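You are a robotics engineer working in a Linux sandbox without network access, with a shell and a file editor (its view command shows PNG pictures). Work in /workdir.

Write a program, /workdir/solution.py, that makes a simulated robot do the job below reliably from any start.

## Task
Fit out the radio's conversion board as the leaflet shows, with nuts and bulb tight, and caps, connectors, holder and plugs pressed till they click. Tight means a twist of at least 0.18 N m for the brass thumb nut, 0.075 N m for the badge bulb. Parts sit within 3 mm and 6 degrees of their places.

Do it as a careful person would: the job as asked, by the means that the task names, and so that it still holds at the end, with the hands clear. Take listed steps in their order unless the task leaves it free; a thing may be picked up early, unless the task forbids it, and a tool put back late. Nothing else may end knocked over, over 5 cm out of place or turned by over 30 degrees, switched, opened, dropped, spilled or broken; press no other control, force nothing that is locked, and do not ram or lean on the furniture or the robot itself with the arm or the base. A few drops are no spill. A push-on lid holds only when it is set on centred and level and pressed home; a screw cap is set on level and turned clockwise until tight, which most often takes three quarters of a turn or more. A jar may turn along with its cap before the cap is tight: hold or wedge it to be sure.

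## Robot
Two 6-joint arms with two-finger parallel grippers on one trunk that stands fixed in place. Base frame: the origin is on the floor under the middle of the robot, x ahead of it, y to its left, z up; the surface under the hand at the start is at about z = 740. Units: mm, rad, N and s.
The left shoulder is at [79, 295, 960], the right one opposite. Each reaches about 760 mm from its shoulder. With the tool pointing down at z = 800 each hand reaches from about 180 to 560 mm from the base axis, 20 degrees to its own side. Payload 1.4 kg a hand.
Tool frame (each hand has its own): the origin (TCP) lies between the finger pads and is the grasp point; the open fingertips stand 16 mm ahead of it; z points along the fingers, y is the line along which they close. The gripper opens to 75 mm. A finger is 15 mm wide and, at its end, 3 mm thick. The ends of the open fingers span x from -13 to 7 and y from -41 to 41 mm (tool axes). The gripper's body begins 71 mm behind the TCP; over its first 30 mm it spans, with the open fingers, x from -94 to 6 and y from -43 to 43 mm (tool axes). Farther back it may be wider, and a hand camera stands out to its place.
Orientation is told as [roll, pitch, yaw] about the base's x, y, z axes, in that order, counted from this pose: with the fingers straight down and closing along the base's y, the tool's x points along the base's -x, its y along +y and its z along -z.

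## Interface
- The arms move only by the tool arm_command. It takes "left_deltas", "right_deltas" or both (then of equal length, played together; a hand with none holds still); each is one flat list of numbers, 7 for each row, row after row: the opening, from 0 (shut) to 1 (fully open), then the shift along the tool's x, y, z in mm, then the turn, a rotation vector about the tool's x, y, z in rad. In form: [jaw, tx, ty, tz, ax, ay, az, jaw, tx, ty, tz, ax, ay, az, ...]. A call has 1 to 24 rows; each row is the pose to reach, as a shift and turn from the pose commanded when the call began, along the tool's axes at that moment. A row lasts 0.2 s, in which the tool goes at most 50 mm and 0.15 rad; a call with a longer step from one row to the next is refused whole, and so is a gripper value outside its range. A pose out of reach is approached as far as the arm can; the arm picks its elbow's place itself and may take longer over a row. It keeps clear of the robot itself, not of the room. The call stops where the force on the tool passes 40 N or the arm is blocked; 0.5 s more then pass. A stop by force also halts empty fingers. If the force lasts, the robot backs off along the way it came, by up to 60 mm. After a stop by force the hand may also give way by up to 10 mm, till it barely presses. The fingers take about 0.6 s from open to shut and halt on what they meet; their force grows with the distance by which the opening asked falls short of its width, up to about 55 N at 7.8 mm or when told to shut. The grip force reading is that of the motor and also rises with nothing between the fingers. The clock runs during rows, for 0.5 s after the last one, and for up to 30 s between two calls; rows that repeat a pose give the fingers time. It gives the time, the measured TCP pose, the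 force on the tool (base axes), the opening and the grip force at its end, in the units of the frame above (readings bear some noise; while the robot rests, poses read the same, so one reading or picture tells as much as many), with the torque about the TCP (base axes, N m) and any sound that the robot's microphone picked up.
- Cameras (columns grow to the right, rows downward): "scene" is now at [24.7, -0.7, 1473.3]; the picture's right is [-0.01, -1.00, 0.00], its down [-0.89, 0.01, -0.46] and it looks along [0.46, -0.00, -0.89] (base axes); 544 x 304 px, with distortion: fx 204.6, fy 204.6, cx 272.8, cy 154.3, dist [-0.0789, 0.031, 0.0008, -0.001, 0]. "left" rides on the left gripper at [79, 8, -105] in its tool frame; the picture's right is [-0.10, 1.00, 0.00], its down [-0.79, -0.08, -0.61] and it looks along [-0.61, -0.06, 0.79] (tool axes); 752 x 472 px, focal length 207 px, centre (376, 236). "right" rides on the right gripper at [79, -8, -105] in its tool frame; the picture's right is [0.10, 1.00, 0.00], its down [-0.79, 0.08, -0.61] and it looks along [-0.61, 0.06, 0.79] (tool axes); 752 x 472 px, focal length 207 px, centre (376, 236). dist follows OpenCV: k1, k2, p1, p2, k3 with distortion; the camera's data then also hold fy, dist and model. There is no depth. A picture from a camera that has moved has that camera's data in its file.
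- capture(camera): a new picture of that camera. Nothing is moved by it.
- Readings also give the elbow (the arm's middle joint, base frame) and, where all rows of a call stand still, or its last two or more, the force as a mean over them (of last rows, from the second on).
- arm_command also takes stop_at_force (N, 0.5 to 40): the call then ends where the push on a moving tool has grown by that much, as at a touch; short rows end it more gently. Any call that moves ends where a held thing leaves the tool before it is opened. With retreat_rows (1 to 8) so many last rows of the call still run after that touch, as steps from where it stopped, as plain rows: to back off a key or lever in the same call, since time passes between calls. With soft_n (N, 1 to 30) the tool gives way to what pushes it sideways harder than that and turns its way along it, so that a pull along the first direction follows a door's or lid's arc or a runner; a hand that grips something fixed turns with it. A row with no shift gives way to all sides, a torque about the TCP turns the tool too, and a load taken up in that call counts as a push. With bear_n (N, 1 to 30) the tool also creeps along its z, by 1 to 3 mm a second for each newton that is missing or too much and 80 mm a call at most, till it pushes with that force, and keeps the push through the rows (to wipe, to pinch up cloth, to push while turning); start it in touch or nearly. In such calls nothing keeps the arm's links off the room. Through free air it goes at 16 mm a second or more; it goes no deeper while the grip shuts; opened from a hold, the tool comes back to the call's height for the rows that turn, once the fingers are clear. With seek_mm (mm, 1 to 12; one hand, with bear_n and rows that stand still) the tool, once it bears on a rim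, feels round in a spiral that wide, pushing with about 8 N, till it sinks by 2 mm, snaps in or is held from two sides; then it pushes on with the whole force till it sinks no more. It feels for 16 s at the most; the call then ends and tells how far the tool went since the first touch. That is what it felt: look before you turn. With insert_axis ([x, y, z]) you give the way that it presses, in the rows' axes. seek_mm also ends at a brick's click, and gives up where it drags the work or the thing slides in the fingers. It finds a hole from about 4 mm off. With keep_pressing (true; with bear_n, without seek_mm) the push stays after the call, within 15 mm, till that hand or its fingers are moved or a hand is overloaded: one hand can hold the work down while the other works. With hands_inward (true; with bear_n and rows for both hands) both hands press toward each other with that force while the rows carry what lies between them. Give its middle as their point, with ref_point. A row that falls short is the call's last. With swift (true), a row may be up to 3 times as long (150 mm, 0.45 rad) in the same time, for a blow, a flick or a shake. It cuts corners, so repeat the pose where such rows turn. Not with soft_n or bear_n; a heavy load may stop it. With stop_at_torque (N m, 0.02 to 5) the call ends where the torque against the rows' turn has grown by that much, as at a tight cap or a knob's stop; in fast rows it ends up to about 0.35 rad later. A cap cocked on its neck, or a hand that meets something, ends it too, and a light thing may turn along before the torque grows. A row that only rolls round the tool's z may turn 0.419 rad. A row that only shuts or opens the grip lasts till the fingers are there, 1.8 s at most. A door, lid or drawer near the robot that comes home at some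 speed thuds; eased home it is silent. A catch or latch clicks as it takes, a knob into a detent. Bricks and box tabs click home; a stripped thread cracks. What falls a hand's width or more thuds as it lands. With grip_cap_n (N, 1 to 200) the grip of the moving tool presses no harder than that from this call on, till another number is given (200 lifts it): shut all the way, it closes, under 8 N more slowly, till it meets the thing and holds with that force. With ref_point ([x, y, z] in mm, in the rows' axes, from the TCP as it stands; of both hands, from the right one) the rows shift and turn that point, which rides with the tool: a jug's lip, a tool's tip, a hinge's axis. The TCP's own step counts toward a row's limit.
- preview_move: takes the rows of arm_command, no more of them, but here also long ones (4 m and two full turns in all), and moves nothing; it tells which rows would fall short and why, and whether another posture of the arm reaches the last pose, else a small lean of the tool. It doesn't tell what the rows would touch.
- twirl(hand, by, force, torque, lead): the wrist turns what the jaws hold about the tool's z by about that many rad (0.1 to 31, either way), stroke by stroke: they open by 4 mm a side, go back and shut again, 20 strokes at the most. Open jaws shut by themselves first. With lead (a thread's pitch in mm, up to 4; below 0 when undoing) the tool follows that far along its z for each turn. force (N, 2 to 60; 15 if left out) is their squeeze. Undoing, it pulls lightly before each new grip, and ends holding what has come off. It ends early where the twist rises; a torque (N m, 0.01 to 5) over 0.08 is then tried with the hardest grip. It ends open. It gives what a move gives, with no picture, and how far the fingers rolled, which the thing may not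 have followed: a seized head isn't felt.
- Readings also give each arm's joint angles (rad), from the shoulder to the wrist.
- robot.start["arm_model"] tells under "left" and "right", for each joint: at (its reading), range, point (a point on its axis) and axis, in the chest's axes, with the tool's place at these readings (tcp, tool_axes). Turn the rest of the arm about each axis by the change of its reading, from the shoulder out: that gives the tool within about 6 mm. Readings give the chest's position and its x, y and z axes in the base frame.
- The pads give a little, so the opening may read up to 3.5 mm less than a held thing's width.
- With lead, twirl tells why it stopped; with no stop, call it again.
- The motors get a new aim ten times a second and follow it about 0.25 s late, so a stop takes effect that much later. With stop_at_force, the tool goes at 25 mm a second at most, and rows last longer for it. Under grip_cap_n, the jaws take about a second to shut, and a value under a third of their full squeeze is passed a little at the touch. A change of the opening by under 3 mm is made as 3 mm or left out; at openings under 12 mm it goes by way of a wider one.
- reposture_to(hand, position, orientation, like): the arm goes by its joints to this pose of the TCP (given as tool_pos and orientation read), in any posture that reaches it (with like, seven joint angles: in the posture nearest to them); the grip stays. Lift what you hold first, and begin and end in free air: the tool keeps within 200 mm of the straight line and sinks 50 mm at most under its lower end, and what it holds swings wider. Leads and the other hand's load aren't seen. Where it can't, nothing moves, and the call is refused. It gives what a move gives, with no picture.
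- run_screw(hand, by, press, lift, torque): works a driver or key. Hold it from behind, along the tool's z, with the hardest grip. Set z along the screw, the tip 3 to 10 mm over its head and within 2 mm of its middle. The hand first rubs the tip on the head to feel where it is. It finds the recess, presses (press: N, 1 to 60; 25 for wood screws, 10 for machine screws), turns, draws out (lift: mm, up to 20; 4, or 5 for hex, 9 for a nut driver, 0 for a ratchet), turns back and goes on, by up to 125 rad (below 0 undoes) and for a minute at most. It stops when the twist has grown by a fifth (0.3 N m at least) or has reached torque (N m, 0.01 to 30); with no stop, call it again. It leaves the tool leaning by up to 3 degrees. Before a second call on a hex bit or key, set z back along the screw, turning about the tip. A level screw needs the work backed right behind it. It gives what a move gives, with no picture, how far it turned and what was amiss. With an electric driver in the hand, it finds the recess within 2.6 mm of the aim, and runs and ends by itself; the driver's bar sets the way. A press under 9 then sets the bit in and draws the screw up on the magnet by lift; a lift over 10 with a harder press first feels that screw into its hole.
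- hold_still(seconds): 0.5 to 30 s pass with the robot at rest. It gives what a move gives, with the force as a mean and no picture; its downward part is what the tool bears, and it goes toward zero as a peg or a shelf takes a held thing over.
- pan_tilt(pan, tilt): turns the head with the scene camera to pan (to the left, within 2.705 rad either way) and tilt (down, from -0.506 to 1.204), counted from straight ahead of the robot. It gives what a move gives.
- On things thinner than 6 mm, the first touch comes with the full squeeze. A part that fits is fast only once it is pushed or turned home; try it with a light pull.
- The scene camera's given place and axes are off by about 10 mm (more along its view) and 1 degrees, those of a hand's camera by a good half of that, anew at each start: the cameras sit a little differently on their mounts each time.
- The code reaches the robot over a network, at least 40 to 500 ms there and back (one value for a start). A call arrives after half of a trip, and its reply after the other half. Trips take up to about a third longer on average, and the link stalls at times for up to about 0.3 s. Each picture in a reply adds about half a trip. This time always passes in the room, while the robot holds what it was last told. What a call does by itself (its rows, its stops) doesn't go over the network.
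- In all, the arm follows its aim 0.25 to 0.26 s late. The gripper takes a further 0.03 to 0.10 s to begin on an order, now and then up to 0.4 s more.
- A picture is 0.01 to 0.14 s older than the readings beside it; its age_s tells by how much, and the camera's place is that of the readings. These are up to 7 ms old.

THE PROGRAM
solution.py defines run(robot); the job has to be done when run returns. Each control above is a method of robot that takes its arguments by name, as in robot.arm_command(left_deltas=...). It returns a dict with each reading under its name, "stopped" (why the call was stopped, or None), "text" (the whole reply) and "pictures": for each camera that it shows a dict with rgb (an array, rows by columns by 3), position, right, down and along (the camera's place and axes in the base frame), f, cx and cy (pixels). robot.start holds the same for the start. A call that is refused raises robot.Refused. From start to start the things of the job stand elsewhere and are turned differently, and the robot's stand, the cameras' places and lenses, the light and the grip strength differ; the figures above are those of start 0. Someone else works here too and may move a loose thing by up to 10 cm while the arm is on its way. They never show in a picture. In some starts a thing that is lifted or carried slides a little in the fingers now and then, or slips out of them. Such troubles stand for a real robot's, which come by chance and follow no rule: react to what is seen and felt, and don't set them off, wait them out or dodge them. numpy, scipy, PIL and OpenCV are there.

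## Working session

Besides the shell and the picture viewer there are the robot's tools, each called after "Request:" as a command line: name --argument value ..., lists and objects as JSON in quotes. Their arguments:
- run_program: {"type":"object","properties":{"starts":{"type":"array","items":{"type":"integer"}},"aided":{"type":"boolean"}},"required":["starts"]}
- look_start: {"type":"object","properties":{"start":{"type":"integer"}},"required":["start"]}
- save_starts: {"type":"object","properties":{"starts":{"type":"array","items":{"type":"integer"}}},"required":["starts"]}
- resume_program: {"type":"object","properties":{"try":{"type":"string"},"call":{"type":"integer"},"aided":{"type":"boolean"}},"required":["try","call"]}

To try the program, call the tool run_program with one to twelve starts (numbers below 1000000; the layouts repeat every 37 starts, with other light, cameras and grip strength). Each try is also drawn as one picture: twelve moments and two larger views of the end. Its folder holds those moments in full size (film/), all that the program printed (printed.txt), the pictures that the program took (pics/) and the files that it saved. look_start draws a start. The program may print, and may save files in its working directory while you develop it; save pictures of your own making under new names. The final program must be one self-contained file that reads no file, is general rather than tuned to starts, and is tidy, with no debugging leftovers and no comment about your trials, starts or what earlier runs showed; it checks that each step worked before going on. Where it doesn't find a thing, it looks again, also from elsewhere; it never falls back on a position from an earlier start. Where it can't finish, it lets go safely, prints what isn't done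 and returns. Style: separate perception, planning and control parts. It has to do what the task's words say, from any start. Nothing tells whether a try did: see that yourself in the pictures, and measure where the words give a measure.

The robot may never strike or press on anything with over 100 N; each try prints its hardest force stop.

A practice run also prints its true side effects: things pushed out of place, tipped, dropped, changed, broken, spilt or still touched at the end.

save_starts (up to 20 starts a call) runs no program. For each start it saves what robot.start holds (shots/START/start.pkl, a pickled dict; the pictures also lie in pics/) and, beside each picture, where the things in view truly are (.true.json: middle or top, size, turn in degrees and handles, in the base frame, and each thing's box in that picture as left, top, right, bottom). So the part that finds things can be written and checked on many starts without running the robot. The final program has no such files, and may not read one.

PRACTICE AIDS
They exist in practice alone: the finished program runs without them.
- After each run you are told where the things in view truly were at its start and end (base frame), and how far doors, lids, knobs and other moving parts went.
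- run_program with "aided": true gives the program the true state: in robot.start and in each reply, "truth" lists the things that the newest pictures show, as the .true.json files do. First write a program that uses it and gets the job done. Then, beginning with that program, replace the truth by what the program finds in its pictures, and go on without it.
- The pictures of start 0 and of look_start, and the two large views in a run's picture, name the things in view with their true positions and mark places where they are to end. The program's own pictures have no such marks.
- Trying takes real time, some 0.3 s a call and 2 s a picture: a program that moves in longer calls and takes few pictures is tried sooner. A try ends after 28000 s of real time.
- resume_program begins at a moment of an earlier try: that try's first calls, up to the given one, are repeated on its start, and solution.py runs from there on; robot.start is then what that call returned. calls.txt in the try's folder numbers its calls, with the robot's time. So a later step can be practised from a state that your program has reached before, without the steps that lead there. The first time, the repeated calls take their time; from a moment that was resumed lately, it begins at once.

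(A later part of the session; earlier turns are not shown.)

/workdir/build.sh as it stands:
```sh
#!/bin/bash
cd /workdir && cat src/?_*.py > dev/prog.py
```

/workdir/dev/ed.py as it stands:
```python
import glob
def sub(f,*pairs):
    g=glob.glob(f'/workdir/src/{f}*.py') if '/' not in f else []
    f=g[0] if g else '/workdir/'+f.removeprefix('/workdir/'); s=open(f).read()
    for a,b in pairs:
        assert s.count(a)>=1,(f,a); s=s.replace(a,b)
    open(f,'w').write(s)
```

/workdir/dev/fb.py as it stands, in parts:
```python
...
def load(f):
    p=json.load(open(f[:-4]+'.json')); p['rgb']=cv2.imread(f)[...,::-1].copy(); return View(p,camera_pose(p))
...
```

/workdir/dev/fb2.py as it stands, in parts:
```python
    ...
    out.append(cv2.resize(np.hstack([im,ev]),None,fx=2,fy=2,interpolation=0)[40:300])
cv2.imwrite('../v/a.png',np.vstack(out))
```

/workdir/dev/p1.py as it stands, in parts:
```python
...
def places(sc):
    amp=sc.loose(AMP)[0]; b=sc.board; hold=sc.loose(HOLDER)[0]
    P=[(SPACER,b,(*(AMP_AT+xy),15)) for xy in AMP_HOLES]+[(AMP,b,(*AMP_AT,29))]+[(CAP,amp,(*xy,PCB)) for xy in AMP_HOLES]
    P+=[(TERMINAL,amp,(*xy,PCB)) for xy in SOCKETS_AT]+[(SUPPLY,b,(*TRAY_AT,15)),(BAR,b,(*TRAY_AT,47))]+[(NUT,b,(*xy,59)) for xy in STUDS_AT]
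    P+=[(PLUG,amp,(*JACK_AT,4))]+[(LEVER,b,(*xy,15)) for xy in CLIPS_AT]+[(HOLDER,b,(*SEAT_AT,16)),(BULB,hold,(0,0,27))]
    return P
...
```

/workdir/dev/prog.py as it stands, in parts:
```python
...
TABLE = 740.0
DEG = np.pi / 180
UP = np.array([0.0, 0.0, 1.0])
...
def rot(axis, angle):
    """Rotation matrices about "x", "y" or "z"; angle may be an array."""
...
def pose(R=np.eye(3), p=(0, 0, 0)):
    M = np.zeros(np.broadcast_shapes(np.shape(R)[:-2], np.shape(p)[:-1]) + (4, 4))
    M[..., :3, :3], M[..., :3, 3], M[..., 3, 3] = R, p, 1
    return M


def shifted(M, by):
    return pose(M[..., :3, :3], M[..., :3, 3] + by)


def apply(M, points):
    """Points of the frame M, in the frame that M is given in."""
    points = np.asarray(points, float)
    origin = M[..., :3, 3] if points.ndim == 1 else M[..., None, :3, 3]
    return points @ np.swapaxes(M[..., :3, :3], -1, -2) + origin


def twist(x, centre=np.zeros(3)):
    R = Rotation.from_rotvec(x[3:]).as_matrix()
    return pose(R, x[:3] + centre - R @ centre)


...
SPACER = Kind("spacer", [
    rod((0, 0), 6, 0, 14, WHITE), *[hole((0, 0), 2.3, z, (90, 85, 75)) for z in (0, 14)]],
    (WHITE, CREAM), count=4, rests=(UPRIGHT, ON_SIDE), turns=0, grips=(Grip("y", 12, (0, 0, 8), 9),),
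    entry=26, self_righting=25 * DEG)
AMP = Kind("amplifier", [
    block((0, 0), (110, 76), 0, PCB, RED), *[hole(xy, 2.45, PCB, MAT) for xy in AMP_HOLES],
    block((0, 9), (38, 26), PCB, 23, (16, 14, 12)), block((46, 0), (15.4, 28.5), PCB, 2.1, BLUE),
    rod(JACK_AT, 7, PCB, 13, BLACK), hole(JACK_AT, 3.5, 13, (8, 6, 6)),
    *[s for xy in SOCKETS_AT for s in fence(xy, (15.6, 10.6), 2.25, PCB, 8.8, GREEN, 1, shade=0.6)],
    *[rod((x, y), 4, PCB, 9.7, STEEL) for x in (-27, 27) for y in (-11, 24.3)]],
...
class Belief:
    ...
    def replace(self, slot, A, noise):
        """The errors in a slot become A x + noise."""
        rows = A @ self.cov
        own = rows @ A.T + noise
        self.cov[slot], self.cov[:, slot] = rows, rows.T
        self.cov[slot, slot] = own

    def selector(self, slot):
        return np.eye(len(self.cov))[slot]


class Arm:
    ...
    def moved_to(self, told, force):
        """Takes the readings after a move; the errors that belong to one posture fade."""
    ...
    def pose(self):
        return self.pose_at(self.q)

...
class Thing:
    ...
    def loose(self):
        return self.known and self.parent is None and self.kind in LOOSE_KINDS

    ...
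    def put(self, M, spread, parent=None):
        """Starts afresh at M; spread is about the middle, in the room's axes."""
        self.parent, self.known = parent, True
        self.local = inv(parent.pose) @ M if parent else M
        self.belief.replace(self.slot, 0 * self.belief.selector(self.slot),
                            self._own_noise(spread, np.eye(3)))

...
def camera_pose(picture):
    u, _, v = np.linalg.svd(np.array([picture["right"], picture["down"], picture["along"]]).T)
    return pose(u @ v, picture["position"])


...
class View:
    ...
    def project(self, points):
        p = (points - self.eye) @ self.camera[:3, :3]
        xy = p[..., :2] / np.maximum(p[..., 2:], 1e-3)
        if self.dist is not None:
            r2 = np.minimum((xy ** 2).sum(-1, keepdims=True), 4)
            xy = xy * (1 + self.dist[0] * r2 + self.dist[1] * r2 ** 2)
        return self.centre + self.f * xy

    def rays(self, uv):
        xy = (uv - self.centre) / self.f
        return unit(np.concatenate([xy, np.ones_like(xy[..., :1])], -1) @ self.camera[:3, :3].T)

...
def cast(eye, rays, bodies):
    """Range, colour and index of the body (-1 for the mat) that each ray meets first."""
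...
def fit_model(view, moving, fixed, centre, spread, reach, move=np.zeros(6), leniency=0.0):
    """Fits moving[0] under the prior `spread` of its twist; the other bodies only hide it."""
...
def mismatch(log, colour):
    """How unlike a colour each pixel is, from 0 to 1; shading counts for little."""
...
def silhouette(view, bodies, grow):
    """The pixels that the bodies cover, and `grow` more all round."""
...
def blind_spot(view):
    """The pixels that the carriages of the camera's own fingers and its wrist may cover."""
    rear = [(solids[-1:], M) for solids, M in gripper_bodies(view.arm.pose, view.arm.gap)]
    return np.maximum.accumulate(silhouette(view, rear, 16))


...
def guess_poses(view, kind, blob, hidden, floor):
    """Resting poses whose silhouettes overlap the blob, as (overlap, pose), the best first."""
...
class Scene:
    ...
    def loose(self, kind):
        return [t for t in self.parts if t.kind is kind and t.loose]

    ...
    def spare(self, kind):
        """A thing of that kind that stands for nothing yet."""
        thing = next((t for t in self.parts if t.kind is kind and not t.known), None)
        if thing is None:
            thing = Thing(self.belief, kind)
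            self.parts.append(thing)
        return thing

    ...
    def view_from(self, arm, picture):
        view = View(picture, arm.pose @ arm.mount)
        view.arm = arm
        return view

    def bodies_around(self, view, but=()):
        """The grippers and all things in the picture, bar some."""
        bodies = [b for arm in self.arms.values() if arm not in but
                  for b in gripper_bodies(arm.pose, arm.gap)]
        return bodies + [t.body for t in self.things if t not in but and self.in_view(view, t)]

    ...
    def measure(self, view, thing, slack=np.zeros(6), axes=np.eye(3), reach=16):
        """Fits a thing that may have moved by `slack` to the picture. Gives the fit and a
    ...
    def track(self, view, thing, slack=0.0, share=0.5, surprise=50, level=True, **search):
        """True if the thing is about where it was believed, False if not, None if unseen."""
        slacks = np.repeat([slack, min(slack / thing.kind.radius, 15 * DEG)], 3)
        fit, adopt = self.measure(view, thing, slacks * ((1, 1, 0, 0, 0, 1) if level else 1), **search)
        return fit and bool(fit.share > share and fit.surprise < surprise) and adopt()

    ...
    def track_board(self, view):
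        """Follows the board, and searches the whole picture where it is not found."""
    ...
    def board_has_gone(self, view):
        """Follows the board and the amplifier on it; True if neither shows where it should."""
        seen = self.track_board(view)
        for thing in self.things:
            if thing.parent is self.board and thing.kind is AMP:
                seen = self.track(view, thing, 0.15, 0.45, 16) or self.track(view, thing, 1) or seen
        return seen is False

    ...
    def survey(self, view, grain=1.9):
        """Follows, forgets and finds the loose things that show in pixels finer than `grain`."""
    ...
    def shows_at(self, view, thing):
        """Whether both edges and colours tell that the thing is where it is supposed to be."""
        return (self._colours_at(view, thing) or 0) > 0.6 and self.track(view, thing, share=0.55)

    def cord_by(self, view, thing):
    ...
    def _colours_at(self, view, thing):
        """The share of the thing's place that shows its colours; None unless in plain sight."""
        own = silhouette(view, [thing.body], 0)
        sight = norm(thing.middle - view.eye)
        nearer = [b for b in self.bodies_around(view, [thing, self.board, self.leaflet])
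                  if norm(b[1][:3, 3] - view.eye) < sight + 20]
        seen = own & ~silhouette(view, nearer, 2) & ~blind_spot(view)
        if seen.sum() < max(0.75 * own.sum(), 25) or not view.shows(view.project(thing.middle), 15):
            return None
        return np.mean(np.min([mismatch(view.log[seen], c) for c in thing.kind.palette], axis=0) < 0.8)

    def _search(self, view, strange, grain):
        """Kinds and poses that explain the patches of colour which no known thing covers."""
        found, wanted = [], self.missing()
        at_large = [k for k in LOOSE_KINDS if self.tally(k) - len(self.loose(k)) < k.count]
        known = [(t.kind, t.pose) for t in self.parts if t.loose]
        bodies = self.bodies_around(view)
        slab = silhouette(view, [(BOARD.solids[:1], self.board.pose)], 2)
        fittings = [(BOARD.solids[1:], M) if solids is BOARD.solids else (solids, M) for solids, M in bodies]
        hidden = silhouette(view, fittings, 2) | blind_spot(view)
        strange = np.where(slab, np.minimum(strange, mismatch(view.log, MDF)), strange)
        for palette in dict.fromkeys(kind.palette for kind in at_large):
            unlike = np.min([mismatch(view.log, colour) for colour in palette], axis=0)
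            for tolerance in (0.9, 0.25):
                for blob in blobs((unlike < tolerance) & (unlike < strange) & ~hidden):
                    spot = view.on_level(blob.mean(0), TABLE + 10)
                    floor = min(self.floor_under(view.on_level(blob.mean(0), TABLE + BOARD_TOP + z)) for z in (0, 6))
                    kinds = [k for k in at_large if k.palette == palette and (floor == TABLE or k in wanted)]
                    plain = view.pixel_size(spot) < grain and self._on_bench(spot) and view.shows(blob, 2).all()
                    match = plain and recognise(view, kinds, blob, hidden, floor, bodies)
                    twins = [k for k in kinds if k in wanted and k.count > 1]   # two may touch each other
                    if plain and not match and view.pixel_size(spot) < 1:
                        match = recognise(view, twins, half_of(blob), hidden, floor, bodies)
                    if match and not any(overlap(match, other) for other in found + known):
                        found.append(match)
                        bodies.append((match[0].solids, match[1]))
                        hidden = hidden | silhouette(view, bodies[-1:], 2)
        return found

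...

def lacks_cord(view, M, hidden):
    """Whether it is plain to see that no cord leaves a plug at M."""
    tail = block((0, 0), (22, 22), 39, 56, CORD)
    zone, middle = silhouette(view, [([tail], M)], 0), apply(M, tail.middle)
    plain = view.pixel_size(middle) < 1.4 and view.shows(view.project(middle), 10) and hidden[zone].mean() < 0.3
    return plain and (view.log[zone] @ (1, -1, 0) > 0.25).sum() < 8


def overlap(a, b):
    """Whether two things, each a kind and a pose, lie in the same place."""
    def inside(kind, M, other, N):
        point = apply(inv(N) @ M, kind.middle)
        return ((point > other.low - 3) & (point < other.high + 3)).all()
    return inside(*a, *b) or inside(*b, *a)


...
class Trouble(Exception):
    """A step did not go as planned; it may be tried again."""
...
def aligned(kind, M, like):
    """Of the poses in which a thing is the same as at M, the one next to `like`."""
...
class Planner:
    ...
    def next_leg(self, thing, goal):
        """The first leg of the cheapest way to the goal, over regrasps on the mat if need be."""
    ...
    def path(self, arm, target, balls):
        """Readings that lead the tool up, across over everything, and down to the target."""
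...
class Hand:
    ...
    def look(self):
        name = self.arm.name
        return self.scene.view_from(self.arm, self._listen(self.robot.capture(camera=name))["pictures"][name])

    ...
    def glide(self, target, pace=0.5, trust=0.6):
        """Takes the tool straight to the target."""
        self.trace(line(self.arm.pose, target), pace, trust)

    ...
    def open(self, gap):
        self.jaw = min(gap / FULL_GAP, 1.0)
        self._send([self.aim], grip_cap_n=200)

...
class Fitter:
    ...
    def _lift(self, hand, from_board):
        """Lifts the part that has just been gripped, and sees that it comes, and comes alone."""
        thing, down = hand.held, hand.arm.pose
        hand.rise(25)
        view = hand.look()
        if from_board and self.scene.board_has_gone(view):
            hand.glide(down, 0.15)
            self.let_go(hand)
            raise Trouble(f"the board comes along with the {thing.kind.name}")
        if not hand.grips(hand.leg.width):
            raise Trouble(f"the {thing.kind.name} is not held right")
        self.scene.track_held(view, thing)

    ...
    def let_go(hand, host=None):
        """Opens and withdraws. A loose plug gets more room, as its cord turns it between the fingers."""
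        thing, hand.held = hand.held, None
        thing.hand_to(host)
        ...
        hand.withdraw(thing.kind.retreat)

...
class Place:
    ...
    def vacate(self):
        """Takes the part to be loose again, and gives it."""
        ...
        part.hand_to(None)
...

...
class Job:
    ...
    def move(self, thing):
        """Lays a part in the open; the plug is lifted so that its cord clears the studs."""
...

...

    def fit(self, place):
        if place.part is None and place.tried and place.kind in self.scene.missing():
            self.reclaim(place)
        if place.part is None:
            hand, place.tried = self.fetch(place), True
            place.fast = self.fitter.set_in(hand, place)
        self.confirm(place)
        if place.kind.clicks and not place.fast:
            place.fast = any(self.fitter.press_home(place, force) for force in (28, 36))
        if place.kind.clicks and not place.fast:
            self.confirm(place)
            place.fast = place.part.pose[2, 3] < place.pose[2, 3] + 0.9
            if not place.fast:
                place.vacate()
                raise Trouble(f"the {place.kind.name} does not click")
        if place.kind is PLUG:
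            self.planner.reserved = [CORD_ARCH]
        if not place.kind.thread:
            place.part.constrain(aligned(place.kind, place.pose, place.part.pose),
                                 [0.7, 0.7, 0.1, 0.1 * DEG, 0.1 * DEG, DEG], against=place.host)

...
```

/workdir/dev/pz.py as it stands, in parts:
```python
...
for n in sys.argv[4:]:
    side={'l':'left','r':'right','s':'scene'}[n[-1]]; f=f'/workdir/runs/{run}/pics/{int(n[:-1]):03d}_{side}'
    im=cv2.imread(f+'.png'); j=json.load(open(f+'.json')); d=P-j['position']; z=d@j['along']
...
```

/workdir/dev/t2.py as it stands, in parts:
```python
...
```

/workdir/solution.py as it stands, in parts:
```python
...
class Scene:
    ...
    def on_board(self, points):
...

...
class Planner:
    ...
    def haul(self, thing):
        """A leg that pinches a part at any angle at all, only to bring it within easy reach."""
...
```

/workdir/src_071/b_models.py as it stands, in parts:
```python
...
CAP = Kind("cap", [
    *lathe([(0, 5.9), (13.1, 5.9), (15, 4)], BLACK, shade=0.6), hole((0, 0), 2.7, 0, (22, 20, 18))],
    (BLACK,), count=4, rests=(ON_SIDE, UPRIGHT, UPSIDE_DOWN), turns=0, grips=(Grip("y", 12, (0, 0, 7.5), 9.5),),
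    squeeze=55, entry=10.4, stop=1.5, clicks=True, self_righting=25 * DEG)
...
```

View /workdir/v/b.png

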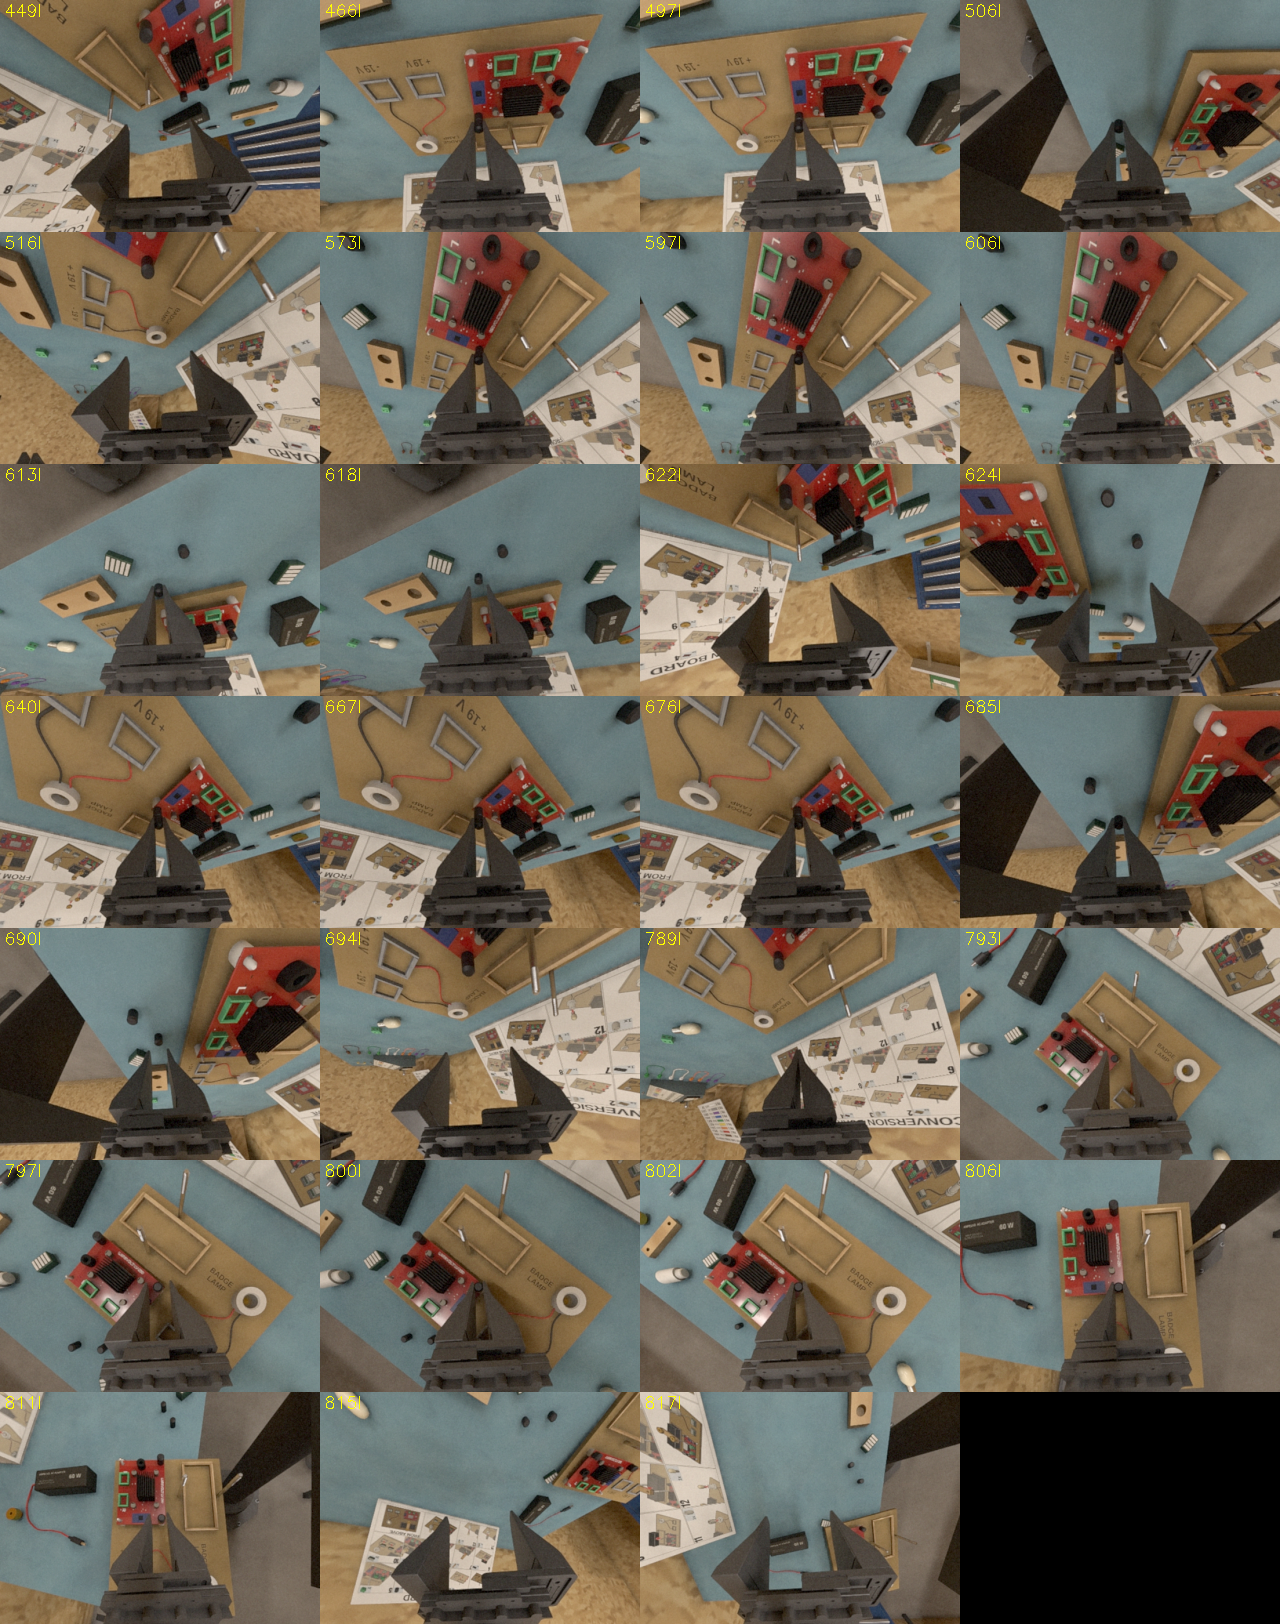

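View /workdir/v/a.png

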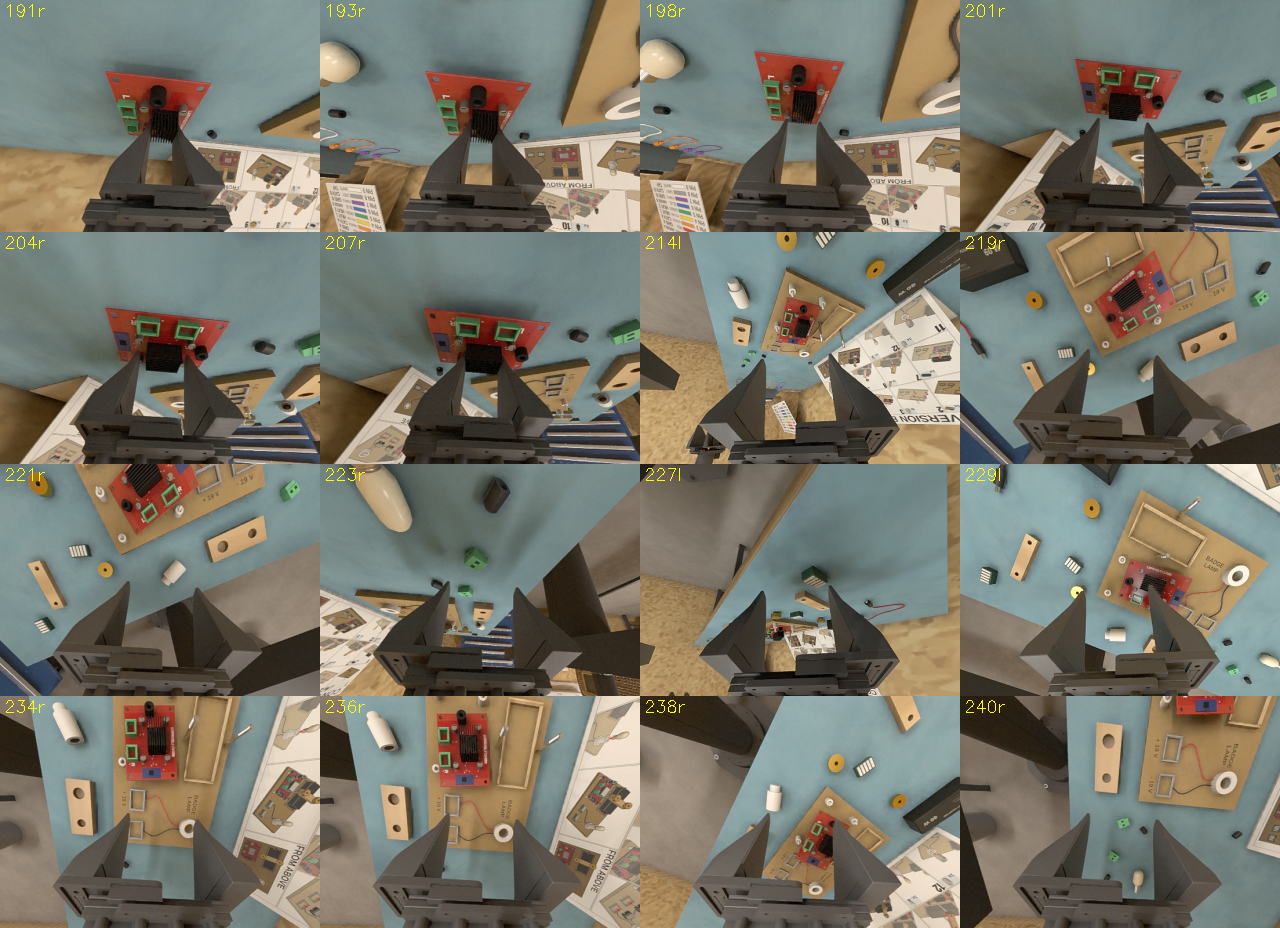

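```bash
cd /workdir && grep -n "class Trouble" -A6 src/*.py; grep -n "def put" -A14 src/c_belief.py; grep -n "class Arm" -A48 src/c_belief.py; grep -n "def slant" -A6 src/*.py; grep -n "def haul" -A22 src/f_planning.py; grep -n "def camera_pose" -A5 src/*.py; cat runs/071_start320/pics/234_right.json; ls -d runs/06[0-6]_start*/st | tr '\n' ' '; nproc
```

```text
src/f_planning.py:5:class Trouble(Exception):
src/f_planning.py-6-    """A step did not go as planned; it may be tried again."""
src/f_planning.py-7-    tool = None     # the tool pose that is to blame, if the hand did not get there
src/f_planning.py-8-
src/f_planning.py-9-
src/f_planning.py-10-YAWS, TILTS = np.arange(24) * 15 * DEG, np.arange(-60, 71, 5) * DEG
src/f_planning.py-11-LEVEL_AXES = tool_axes(np.arange(0, 360, 5)[:, None] * DEG, np.r_[-40:34:10, 34:60:2] * DEG).reshape(-1, 3, 3)
179:    def put(self, M, spread, parent=None):
180-        """Starts afresh at M; spread is about the middle, in the room's axes."""
181-        self.parent, self.known = parent, True
182-        self.local = inv(parent.pose) @ M if parent else M
183-        self.belief.replace(self.slot, 0 * self.belief.selector(self.slot),
184-                            self._own_noise(spread, np.eye(3)))
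185-
186-    def forget(self):
187-        self.hand_to(None)
188-        self.known = False
189-
190-    def loosen(self, spread, axes=np.eye(3)):
191-        self.belief.cov[self.slot, self.slot] += self._own_noise(spread, axes)
192-
193-    def hand_to(self, parent):
41:class Arm:
42-    """Where a tool and its camera truly are, given what the motors read."""
43-    OFFSET, BASE, MOUNT, PLAY, LOCAL, JITTER = (slice(0, 6), slice(6, 12), slice(12, 18),
44-                                                slice(18, 20), slice(20, 26), slice(26, 29))
45-    BACKLASH = 0.12 * DEG       # of the first joint, to either side
46-    FLEX = 0.2                  # mm / N by which a loaded tool gives way, unseen by the motors
47-    PASSING = np.r_[np.array([0.17, 0.09, 0.08, 0.12, 0.12, 0.12]) * DEG, 0.35, 0.35, 0.3]
48-    SPREAD = np.r_[np.array([1.1, 0.8, 0.8, 2.5, 2.0, 3.0]) * DEG, 5, 5, 3, 0.3 * DEG, 0.4 * DEG,
49-                   0.3 * DEG, [4] * 3, [0.4 * DEG] * 3, [0.08 * DEG] * 2, PASSING]
50-
51-    def __init__(self, belief, name, start):
52-        self.belief, self.name, self.side = belief, name, 1 if name == "left" else -1
53-        self.slot = belief.admit(self, self.SPREAD)
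54-        self.errors = np.zeros(len(self.SPREAD))
55-        self.errors[[1, 9, 10, 18, 19]] = np.array([0.7, 0.22 * self.side, -0.6, 0.06, 0.06]) * DEG  # sag
56-        self.told_mount = inv(self.told_pose(start)) @ camera_pose(start["pictures"][name])
57-        self.q = solve_joints(self.side, self.told_pose(start))[0]
58-        self.gap, self.slack = start[name + "_finger_gap"], 0.0
59-
60-    def told_pose(self, reply):
61-        R = Rotation.from_euler("xyz", reply[self.name + "_orientation"]).as_matrix()
62-        return pose(R @ FINGERS_DOWN, reply[self.name + "_tool_pos"])
63-
64-    def moved_to(self, told, force):
65-        """Takes the readings after a move; the errors that belong to one posture fade."""
66-        q = solve_joints(self.side, told)[0]
67-        keep = np.r_[[0.985 * np.exp(-norm((q - self.q) * (2, 2, 2, 1, 1, 1)) / 1.4)] * 6, 0, 0, 0]
68-        flex = np.r_[np.zeros(8), self.FLEX * max(force[2] - 4, 0)]
69-        passing = slice(self.slot.start + self.LOCAL.start, self.slot.stop)
70-        self.belief.replace(passing, keep[:, None] * self.belief.selector(passing),
71-                            np.diag((1 - keep ** 2) * self.PASSING ** 2 + (0.6 * flex) ** 2))
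72-        self.errors[self.LOCAL.start:] = keep * self.errors[self.LOCAL.start:] + flex
73-        self.slack = np.clip(self.slack - (q[0] - self.q[0]), -self.BACKLASH, self.BACKLASH)
74-        self.q = q
75-
76-    def nudge(self, by):
77-        self.errors += by
78-
79-    @property
80-    def base(self):
81-        return twist(self.errors[self.BASE], shoulder(self.side))
82-
83-    def _hang(self, q):
84-        """The side to which the gripper's weight takes up the play of the wrist's joints."""
85-        tool, points, axes = chain(self.side, q + self.errors[self.OFFSET])
86-        return np.tanh((np.cross(apply(tool, (-39, 0, -96)) - points[3:5], -UP) * axes[3:5]).sum(1) / 6)
87-
88-    def _true_joints(self, q):
89-        slack = np.clip(self.slack - (q[0] - self.q[0]), -self.BACKLASH, self.BACKLASH)
src/f_planning.py:626:def slant(kind, side):
src/f_planning.py-627-    """A line of sight from one side that shows how high a part stands."""
src/f_planning.py-628-    return unit(np.array([0.3, (0.4 + kind.high[2] / 100) * side, -1]))
src/f_planning.py-629-
src/f_planning.py-630-
src/f_planning.py-631-def is_far(thing):
src/f_planning.py-632-    """Whether a part lies beyond where fingers can close on it safely."""
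372:    def haul(self, thing):
373-        """A leg that pinches a part at any angle at all, only to bring it within easy reach."""
374-        best = np.inf, None
375-        for lean in np.r_[0, 8, 16, 22:45:4] * DEG:
376-            if best[0] > 4 * np.sin(lean) ** 2 + 1.2:
377-                axes = (LEVEL_AXES @ rot("x", np.unique([-lean, lean]))[:, None]).reshape(-1, 3, 3)
378-                best = min(best, self._pinch(thing, axes), key=lambda pair: pair[0])
379-        if best[1] is None:
380-            raise Trouble(f"the {thing.kind.name} is out of reach")
381-        return best[1]
382-
383-    def _pinch(self, thing, R):
384-        """The cost and the leg of the best pinch with the tool's axes among R."""
385-        kind, start, width = thing.kind, squared(thing), min(grip.width for grip in thing.kind.grips)
386-        ideal = np.array([pose(R, apply(start, grip.point) - grip.depth * R[:, :, 2]) for grip in kind.grips])
387-        shallow = -(13 - kind.grips[0].depth) * R[:, :, 2]
388-        short = -np.clip(kind.radius / 4, 3.5, 12) * R[:, :, 2] * (1, 1, 0)
389-        tools = np.array([shifted(ideal, by) for by in (0, shallow, shallow + short)])
390-        some = np.max([arm.reach(tools)[1] for arm in self.arms], axis=0) > -0.03
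391-        some[some] = room_round(kind, inv(start) @ tools[some], gripper_balls(FULL_GAP)[::12]) > 1
392-        tools, ideal = tools[some], np.broadcast_to(ideal, tools.shape)[some]
393-        best = np.inf, None
394-        for gap in np.linspace(width + PICK_PLAY, FULL_GAP, 5):
src/c_belief.py:207:def camera_pose(picture):
src/c_belief.py-208-    u, _, v = np.linalg.svd(np.array([picture["right"], picture["down"], picture["along"]]).T)
src/c_belief.py-209-    return pose(u @ v, picture["position"])
src/c_belief.py-210-
src/c_belief.py-211-
{"position": [519.6, -100.5, 989.4], "right": [0.997, 0.0739, -0.0224], "down": [0.0773, -0.9552, 0.2855], "along": [-0.0003, -0.2864, -0.9581], "f": 207.4, "cx": 376.0, "cy": 236.0, "age_s": 0.076}runs/060_start260/st runs/060_start262/st runs/060_start272/st runs/060_start274/st runs/060_start286/st runs/060_start287/st runs/060_start288/st runs/060_start289/st runs/060_start290/st runs/060_start291/st runs/060_start293/st runs/060_start295/st runs/061_start126/st runs/061_start163/st runs/061_start200/st runs/061_start237/st runs/061_start274/st runs/061_start89/st runs/062_start126/st runs/062_start163/st runs/062_start200/st runs/062_start237/st runs/062_start274/st runs/063_start163/st runs/063_start200/st runs/063_start237/st runs/063_start274/st runs/066_start1/st runs/066_start12/st runs/066_start20/st runs/066_start3/st runs/066_start40/st runs/066_start5/st runs/066_start77/st runs/066_start8/st 2
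```

```bash
cd /workdir && python - <<'E'
import sys; sys.path.insert(0,'dev')
import ed
ed.sub('e_s',
("""        return (self._colours_at(view, thing) or 0) > 0.6 and self.track(view, thing, share=0.55)
""","""        v, u = np.nonzero(silhouette(view, [thing.body], 0))
        seen = cast(view.eye, view.rays(np.c_[u, v] + 0.5), [thing.body, *self.bodies_around(view, [thing])])[2] == 0
        pixels = view.log[v, u][seen & ~blind_spot(view)[v, u]]
        return (len(pixels) > max(0.6 * len(u), 25) and coloured_like(thing.kind, pixels) > 0.6
                and self.track(view, thing, share=0.55))
"""),
("""        return np.mean(np.min([mismatch(view.log[seen], c) for c in thing.kind.palette], axis=0) < 0.8)
""","""        return coloured_like(thing.kind, view.log[seen])
"""),
("""                    if match and not any(overlap(match, other) for other in found + known):
""","""                    if plain and not match and floor > TABLE and AMP in kinds:
                        match = recognise_propped(view, AMP, blob, hidden, floor, bodies)
                    if match and not any(overlap(match, other) for other in found + known):
"""),
("""def lacks_cord(view, M, hidden):
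""",'''def recognise_propped(view, kind, blob, hidden, floor, others):
    """Like `recognise`, for a large part that lies askew on the board's fittings."""
    best = 0.62, None
    for rise in (10, 20):
        for score, M in guess_poses(view, kind, blob, hidden, floor + rise)[:4]:
            middle, spread = apply(M, kind.middle), np.diag(np.repeat([8, 12 * DEG], 3) ** 2)
            fit = score > 0.4 and fit_model(view, [(kind.solids, M)], others, middle, spread, 16)
            if fit and fit.count > 100 and fit.share > best[0]:
                best = fit.share, (kind, twist(fit.move, middle) @ M)
    return best[1]


def coloured_like(kind, pixels):
    """The share of the pixels that have one of the kind's colours."""
    return np.mean(np.min([mismatch(pixels, colour) for colour in kind.palette], axis=0) < 0.8)


def lacks_cord(view, M, hidden):
'''))
ed.sub('f_p',
("""YAWS, TILTS = np.arange(24)""",'''class Stuck(Trouble):
    """A part that was to be lifted holds fast to the board."""


YAWS, TILTS = np.arange(24)'''))
ed.sub('h_s',
("""        hand.rise(25)
        view = hand.look()
        if from_board and self.scene.board_has_gone(view):
            hand.glide(down, 0.15)
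            self.let_go(hand)
            raise Trouble(f"the board comes along with the {thing.kind.name}")
""","""        for _ in range(1 + from_board):
            hand.rise(25)
            view = hand.look()
            if from_board and self.scene.board_has_gone(view):
                hand.glide(down, 0.15)
                self.let_go(hand)
                raise Stuck(f"the board comes along with the {thing.kind.name}")
"""))
ed.sub('i_j',
("""            place.fast = place.part.pose[2, 3] < place.pose[2, 3] + 0.9
            if not place.fast:
                place.vacate()
                raise Trouble(f"the {place.kind.name} does not click")
""","""            place.fast = place.part.pose[2, 3] < place.pose[2, 3] + 0.9 or self.withstands_pull(place)
"""),
("""    def fit(self, place):
""",'''    def withstands_pull(self, place):
        """Takes out a part that was not heard to click; True if it proves to be fast."""
        part = place.vacate()
        try:
            self.move(part)
        except Stuck:
            part.put(aligned(place.kind, place.pose, part.pose), np.repeat([1, DEG], 3), place.host)
            place.part = part
            return True
        raise Trouble(f"the {place.kind.name} does not click")

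    def fit(self, place):
'''))
E
./build.sh; cd dev; cat > t1.py <<'E'
import json,pickle,cv2,numpy as np,pk,prog,time
from prog import *
np.set_printoptions(precision=2,suppress=True)
def setup(board,yaw):
    job=pk.load('/workdir/runs/070_start314/ck29.pkl'); sc=job.scene
    for t in sc.parts: t.known=False
    sc.leaflet.put(shifted(sc.leaflet.pose,(100,0,0)),np.ones(6)); sc.leaflet.known=False
    sc.board.put(pose(rot('z',yaw*DEG),(*board,TABLE)),[.5,.5,.05,1e-4,1e-4,.01]); return job,sc
def view(sc,run,n,gap=75):
    side={'l':'left','r':'right'}[n[-1]]; b=f'/workdir/runs/{run}/pics/{int(n[:-1]):03d}_{side}'
    p=json.load(open(b+'.json')); p['rgb']=cv2.imread(b+'.png')[...,::-1]; arm=sc.arms[side]
    arm.errors[:]=0; sc.belief.replace(arm.slot,0*sc.belief.selector(arm.slot),np.diag(arm.SPREAD**2))
    arm.moved_to(camera_pose(p)@inv(arm.told_mount),np.zeros(3)); arm.gap=gap
    v=sc.view_from(arm,p); ok=[sc.track_board(v) for _ in range(2)]; return v,ok
for n in '214l 219r 229l 234r 236r 238r'.split():
    job,sc=setup((525,-70),-90)
    for p in job.places[:4]: sc.spare(SPACER).put(p.pose,np.full(6,.01),sc.board)
    v,ok=view(sc,'071_start320',n); t=time.time(); sc.survey(v)
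    print(n,ok,[(a.middle,a.pose[:3,2],np.arctan2(a.pose[1,0],a.pose[0,0])/DEG) for a in sc.loose(AMP)],round(time.time()-t))
    for a in sc.loose(AMP):
        try: l=job.planner.next_leg(a,job.places[4].pose); print('   leg',l.arm.name,l.lean is not None)
        except Trouble as e: print('   ',e)
for n in '361l 449l 516l 622l 694l 749l'.split():
    job,sc=setup((513,101),-95)
    for p in job.places[:5]: p.part=sc.spare(p.kind); p.part.put(p.pose,np.full(6,.01),sc.board)
    v,ok=view(sc,'071_start328',n); r=[]
    for p in job.places[5:11]+[job.places[15]]:
        t=sc.spare(p.kind); k=p.kind; t.put(shifted(p.pose,k.stop/2*UP),[1,1,1+k.stop/2,DEG,DEG,DEG],p.host)
        old=sc._colours_at(v,t); r.append((k.name[:3],old and round(float(old),1),int(bool(sc.shows_at(v,t))),round(float(t.pose[2,3]-p.pose[2,3]),1))); t.known=False
    print(n,ok,*r)
E
time timeout 150 python t1.py
```

```text
214l [True, True] [(array([490.28, -24.44, 782.77]), array([-0.04,  0.28,  0.96]), np.float64(-82.67765317104762))] 4
   leg right True
219r [True, True] [(array([490.91, -24.05, 782.21]), array([-0.03,  0.3 ,  0.95]), np.float64(-82.70962167652682))] 6
   leg right True
229l [True, True] [] 5
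234r [True, True] [(array([490.54, -24.04, 782.96]), array([-0.02,  0.29,  0.96]), np.float64(-82.08618236587552))] 6
   leg right True
236r [True, True] [(array([490.48, -24.03, 782.35]), array([-0.03,  0.29,  0.96]), np.float64(-82.18954099272172))] 5
   leg right True
238r [True, True] [(array([490.68, -25.4 , 781.92]), array([-0.05,  0.27,  0.96]), np.float64(-82.45141309753743))] 5
   leg left True
361l [True, True] ('cap', None, 0, 0.7) ('cap', None, 0, 0.8) ('cap', None, 0, 0.8) ('cap', None, 0, 0.7) ('ter', None, 0, 3.0) ('ter', None, 0, 3.0) ('plu', None, 0, 4.0)
449l [True, True] ('cap', None, 0, 0.7) ('cap', 0.5, 0, 0.7) ('cap', None, 0, 0.8) ('cap', None, 0, 0.7) ('ter', None, 0, 3.0) ('ter', 0.2, 0, 3.0) ('plu', None, 0, 4.0)
516l [True, True] ('cap', None, 0, 0.8) ('cap', None, 0, 0.8) ('cap', None, 0, 0.8) ('cap', None, 0, 0.8) ('ter', None, 0, 3.0) ('ter', None, 0, 3.0) ('plu', None, 0, 4.0)
622l [True, True] ('cap', None, 1, 1.1) ('cap', None, 0, 0.7) ('cap', None, 0, 0.7) ('cap', None, 0, 0.7) ('ter', None, 0, 3.0) ('ter', 0.2, 0, 3.0) ('plu', 0.7, 0, 4.0)
694l [True, True] ('cap', None, 0, 0.7) ('cap', None, 0, 0.8) ('cap', None, 0, 0.8) ('cap', None, 0, 0.8) ('ter', None, 0, 3.0) ('ter', None, 0, 3.0) ('plu', None, 0, 4.0)
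749l [True, True] ('cap', None, 0, 0.7) ('cap', 0.6, 1, 1.4) ('cap', None, 0, 0.8) ('cap', None, 0, 0.8) ('ter', None, 0, 3.0) ('ter', None, 0, 3.0) ('plu', None, 0, 4.0)
real	0m40.169s
user	0m53.126s
sys	0m1.249s
```

```bash
cd /workdir/dev; sed -n '1,/^    v=sc.view_from/p' t1.py > t2.py; cat >> t2.py <<'E'
out=[]
for n in '361l 449l 516l 622l 694l 749l'.split():
    job,sc=setup((513,101),-95)
    for p in job.places[:5]: p.part=sc.spare(p.kind); p.part.put(p.pose,np.full(6,.01),sc.board)
    V,ok=view(sc,'071_start328',n)
    for i in (5,6,7,8,15):
        p=job.places[i]; t=sc.spare(p.kind); k=p.kind; t.put(shifted(p.pose,k.stop/2*UP),[1,1,1+k.stop/2,DEG,DEG,DEG],p.host)
        v,u=np.nonzero(silhouette(V,[t.body],0))
        if len(u)>10:
            seen=cast(V.eye,V.rays(np.c_[u,v]+.5),[t.body,*sc.bodies_around(V,[t])])[2]==0
            px=V.log[v,u][seen&~blind_spot(V)[v,u]]; f,ad=sc.measure(V,t)
            print(n,i,len(u),len(px),'col %.2f'%coloured_like(k,px),np.median(np.exp(px)-20,0).round(),f and (f.count,round(f.share,2),round(f.surprise),f.move[:3]))
            if i==6:
                im=(np.exp(V.log)-20).clip(0,255).astype('u1')[...,::-1]; c=V.project(t.middle); s=4
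                A=np.array([[s,0,160-s*(c[0]-.5)],[0,s,160-s*(c[1]-.5)]]); cr=cv2.warpAffine(im,A,(320,320),flags=cv2.INTER_CUBIC)
                for q in V.project(apply(t.pose,np.vstack([x.corners for x in k.solids]))): cv2.circle(cr,tuple((160+s*(q-c)).astype(int)),1,(0,255,0),-1)
                out.append(cr)
        t.known=False
cv2.imwrite('../v/a.png',np.vstack([np.hstack(out[:3]),np.hstack(out[3:6])])); print(CAP.palette)
E
timeout 100 python t2.py 2>&1 | grep -v Warn; grep -n "^CAP" -A7 ../src/b_models.py
```

```text
361l 5 579 570 col 0.16 [85. 31. 16.] (22, np.float64(1.0), 17, array([0.04, 3.67, 3.33]))
361l 6 481 453 col 0.36 [28. 21. 15.] (81, np.float64(0.97), 5, array([1.67, 1.19, 1.91]))
361l 8 1128 1104 col 0.01 [117.  61.  44.] (95, np.float64(0.27), 16, array([ 0.03,  2.79, -5.09]))
449l 5 277 258 col 0.35 [26. 13. 10.] (42, np.float64(0.86), 4, array([ 3.06,  5.26, -4.44]))
449l 6 879 852 col 0.47 [33. 24. 19.] (101, np.float64(0.77), 3, array([ 1.58, -0.51,  0.33]))
449l 7 449 414 col 0.00 [83. 81. 76.] (62, np.float64(0.29), 15, array([2.04, 0.68, 5.82]))
449l 15 682 596 col 0.07 [ 78. 101. 102.] (66, np.float64(0.11), 8, array([ 2.98, -0.78,  0.92]))
516l 6 851 816 col 0.46 [30. 23. 19.] (100, np.float64(0.92), 2, array([ 1.26,  0.14, -0.15]))
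622l 5 346 234 col 0.62 [22. 20. 17.] (48, np.float64(0.72), 1, array([ 1.79,  1.74, -0.83]))
622l 6 996 956 col 0.40 [22. 12.  8.] (93, np.float64(0.87), 1, array([ 1.53,  0.6 , -0.41]))
622l 7 740 700 col 0.04 [83. 71. 65.] (71, np.float64(0.27), 3, array([-0.79,  0.58,  2.24]))
622l 15 898 794 col 0.63 [18. 17. 15.] (74, np.float64(0.25), 33, array([-6.3 ,  0.44,  7.96]))
694l 6 959 931 col 0.35 [21. 11.  8.] (79, np.float64(0.91), 2, array([ 1.99, -1.22, -1.37]))
749l 6 720 691 col 0.66 [45. 34. 28.] (101, np.float64(0.73), 1, array([ 0.52, -0.84,  2.01]))
749l 8 610 581 col 0.00 [111.  76.  60.] (88, np.float64(0.12), 4, array([-1.6 ,  0.5 ,  1.68]))
((37, 33, 29),)
293:CAP = Kind("cap", [
294-    *lathe([(0, 5.9), (13.1, 5.9), (15, 4)], BLACK, shade=0.6), hole((0, 0), 2.7, 0, (22, 20, 18))],
295-    (BLACK,), count=4, rests=(ON_SIDE, UPRIGHT, UPSIDE_DOWN), turns=0, grips=(Grip("y", 12, (0, 0, 7.5), 9.5),),
296-    squeeze=55, entry=10.4, stop=1.5, clicks=True, self_righting=25 * DEG)
297-TERMINAL = Kind("terminal block", [
298-    block((0, 0), (15.2, 10.2), 0, 7, GREEN), block((0, 0), (17, 13), 7, 22, GREEN),
299-    *[block((x, y), (4, 0.1), 10, 15, (35, 50, 25)) for x in (-4, 4) for y in (-6.5, 6.5)],
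300-    *[hole((x, 0), 2.5, 22, STEEL) for x in (-4, 4)]],
```

View /workdir/v/a.png

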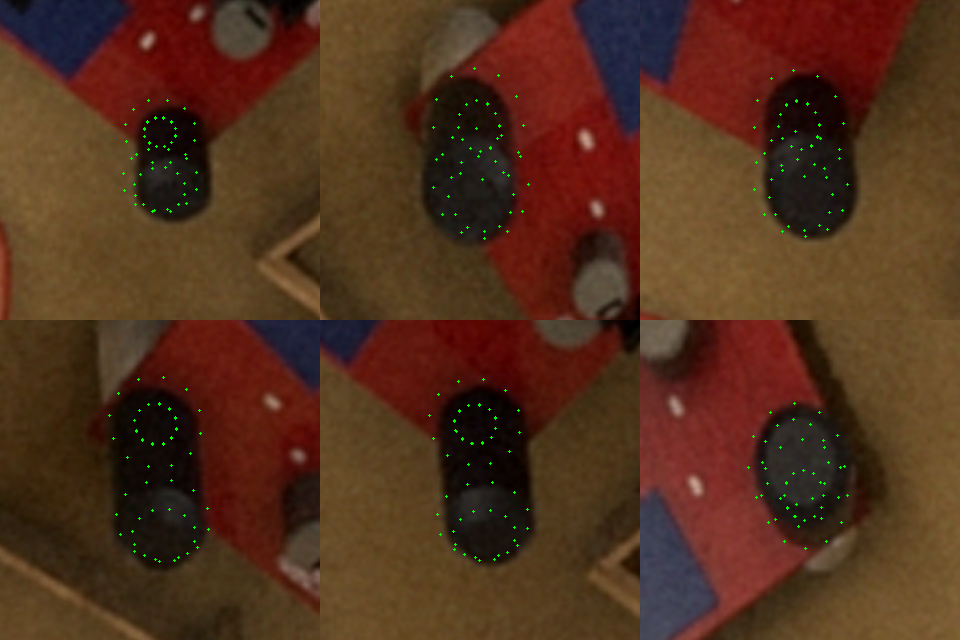

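```bash
cd /workdir && python - <<'E'
import sys; sys.path.insert(0,'dev')
import ed
ed.sub('e_s',
("""        return (len(pixels) > max(0.6 * len(u), 25) and coloured_like(thing.kind, pixels) > 0.6
                and self.track(view, thing, share=0.55))
""","""        colours = len(pixels) > max(0.6 * len(u), 25) and coloured_like(thing.kind, pixels)
        return colours > 0.25 and self.track(view, thing, share=0.55 if colours > 0.6 else 0.7)
"""))
E
./build.sh; cd dev; sed -n '1,/^    v=sc.view_from/p' t1.py > t3.py; cat >> t3.py <<'E'
for run,b,y,ns,k0 in (('071_start328',(513,101),-95,'361l 449l 516l 622l 694l 749l 624l 750l',5),('071_start328',(513,101),-95,'008l 010l 025r 028r',0),('071_start320',(525,-70),-90,'009l 012l 028r 030r',0)):
  for n in ns.split():
    job,sc=setup(b,y)
    for p in job.places[:k0]: p.part=sc.spare(p.kind); p.part.put(p.pose,np.full(6,.01),sc.board)
    v,ok=view(sc,run,n); r=[]
    for i,p in enumerate(job.places):
        if p.part or not p.host: continue
        t=sc.spare(p.kind); k=p.kind; t.put(shifted(p.pose,k.stop/2*UP),[1,1,1+k.stop/2,DEG,DEG,DEG],p.host)
        if sc.shows_at(v,t): r.append((i,k.name))
        t.known=False
    print(n,ok,r)
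# withstands_pull, dry
job,sc=setup((513,101),-95)
for p in job.places[:7]: p.part=sc.spare(p.kind); p.part.put(p.pose,np.full(6,.01),sc.board)
p=job.places[6]
def mv(t): print('leg',job.planner.haul(t).arm.name); raise Stuck('x')
job.move=mv; print(job.withstands_pull(p),p.part.pose[:3,3]-p.pose[:3,3],1+sc.on_board(p.part.middle),list(range(1+sc.on_board(p.part.middle))),list(range(1+sc.on_board(np.zeros(3)))))
E
time timeout 100 python t3.py 2>&1 | grep -v Warn; cd ..; cat src/?_*.py > solution.py; awk 'length>120' solution.py | wc -l; python -m pyflakes solution.py 2>&1 | head; diff solution_071.py solution.py
```

```text
361l [True, True] [(6, 'cap'), (10, 'terminal block')]
449l [True, True] [(5, 'cap'), (6, 'cap')]
516l [True, True] [(6, 'cap')]
622l [True, True] [(5, 'cap'), (6, 'cap')]
694l [True, True] [(6, 'cap')]
749l [True, True] [(6, 'cap')]
624l [True, True] [(5, 'cap')]
750l [True, True] [(6, 'cap')]
008l [True, True] []
010l [True, True] []
025r [True, True] []
028r [True, True] []
009l [True, True] []
012l [True, True] []
028r [True, True] []
030r [True, True] []
leg left
True [-0. -0.  0.] 2 [0, 1] [0]
0
python3.13: No module named pyflakes
1317c1317,1321
<         return (self._colours_at(view, thing) or 0) > 0.6 and self.track(view, thing, share=0.55)
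---
>         v, u = np.nonzero(silhouette(view, [thing.body], 0))
>         seen = cast(view.eye, view.rays(np.c_[u, v] + 0.5), [thing.body, *self.bodies_around(view, [thing])])[2] == 0
>         pixels = view.log[v, u][seen & ~blind_spot(view)[v, u]]
>         colours = len(pixels) > max(0.6 * len(u), 25) and coloured_like(thing.kind, pixels)
>         return colours > 0.25 and self.track(view, thing, share=0.55 if colours > 0.6 else 0.7)
1342c1346
<         return np.mean(np.min([mismatch(view.log[seen], c) for c in thing.kind.palette], axis=0) < 0.8)
---
>         return coloured_like(thing.kind, view.log[seen])
1365a1370,1371
>                     if plain and not match and floor > TABLE and AMP in kinds:
>                         match = recognise_propped(view, AMP, blob, hidden, floor, bodies)
1426a1433,1449
> def recognise_propped(view, kind, blob, hidden, floor, others):
>     """Like `recognise`, for a large part that lies askew on the board's fittings."""
>     best = 0.62, None
>     for rise in (10, 20):
>         for score, M in guess_poses(view, kind, blob, hidden, floor + rise)[:4]:
>             middle, spread = apply(M, kind.middle), np.diag(np.repeat([8, 12 * DEG], 3) ** 2)
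>             fit = score > 0.4 and fit_model(view, [(kind.solids, M)], others, middle, spread, 16)
>             if fit and fit.count > 100 and fit.share > best[0]:
>                 best = fit.share, (kind, twist(fit.move, middle) @ M)
>     return best[1]
> 
> 
> def coloured_like(kind, pixels):
>     """The share of the pixels that have one of the kind's colours."""
>     return np.mean(np.min([mismatch(pixels, colour) for colour in kind.palette], axis=0) < 0.8)
> 
> 
1482a1506,1509
> class Stuck(Trouble):
>     """A part that was to be lifted holds fast to the board."""
> 
> 
2482,2487c2509,2515
<         hand.rise(25)
<         view = hand.look()
<         if from_board and self.scene.board_has_gone(view):
<             hand.glide(down, 0.15)
<             self.let_go(hand)
<             raise Trouble(f"the board comes along with the {thing.kind.name}")
---
>         for _ in range(1 + from_board):
>             hand.rise(25)
>             view = hand.look()
>             if from_board and self.scene.board_has_gone(view):
>                 hand.glide(down, 0.15)
>                 self.let_go(hand)
>                 raise Stuck(f"the board comes along with the {thing.kind.name}")
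2961a2990,3000
>     def withstands_pull(self, place):
>         """Takes out a part that was not heard to click; True if it proves to be fast."""
>         part = place.vacate()
>         try:
>             self.move(part)
>         except Stuck:
>             part.put(aligned(place.kind, place.pose, part.pose), np.repeat([1, DEG], 3), place.host)
>             place.part = part
>             return True
>         raise Trouble(f"the {place.kind.name} does not click")
> 
2973,2976c3012
<             place.fast = place.part.pose[2, 3] < place.pose[2, 3] + 0.9
<             if not place.fast:
<                 place.vacate()
<                 raise Trouble(f"the {place.kind.name} does not click")
---
>             place.fast = place.part.pose[2, 3] < place.pose[2, 3] + 0.9 or self.withstands_pull(place)
real	0m13.374s
user	0m22.451s
sys	0m0.768s
```

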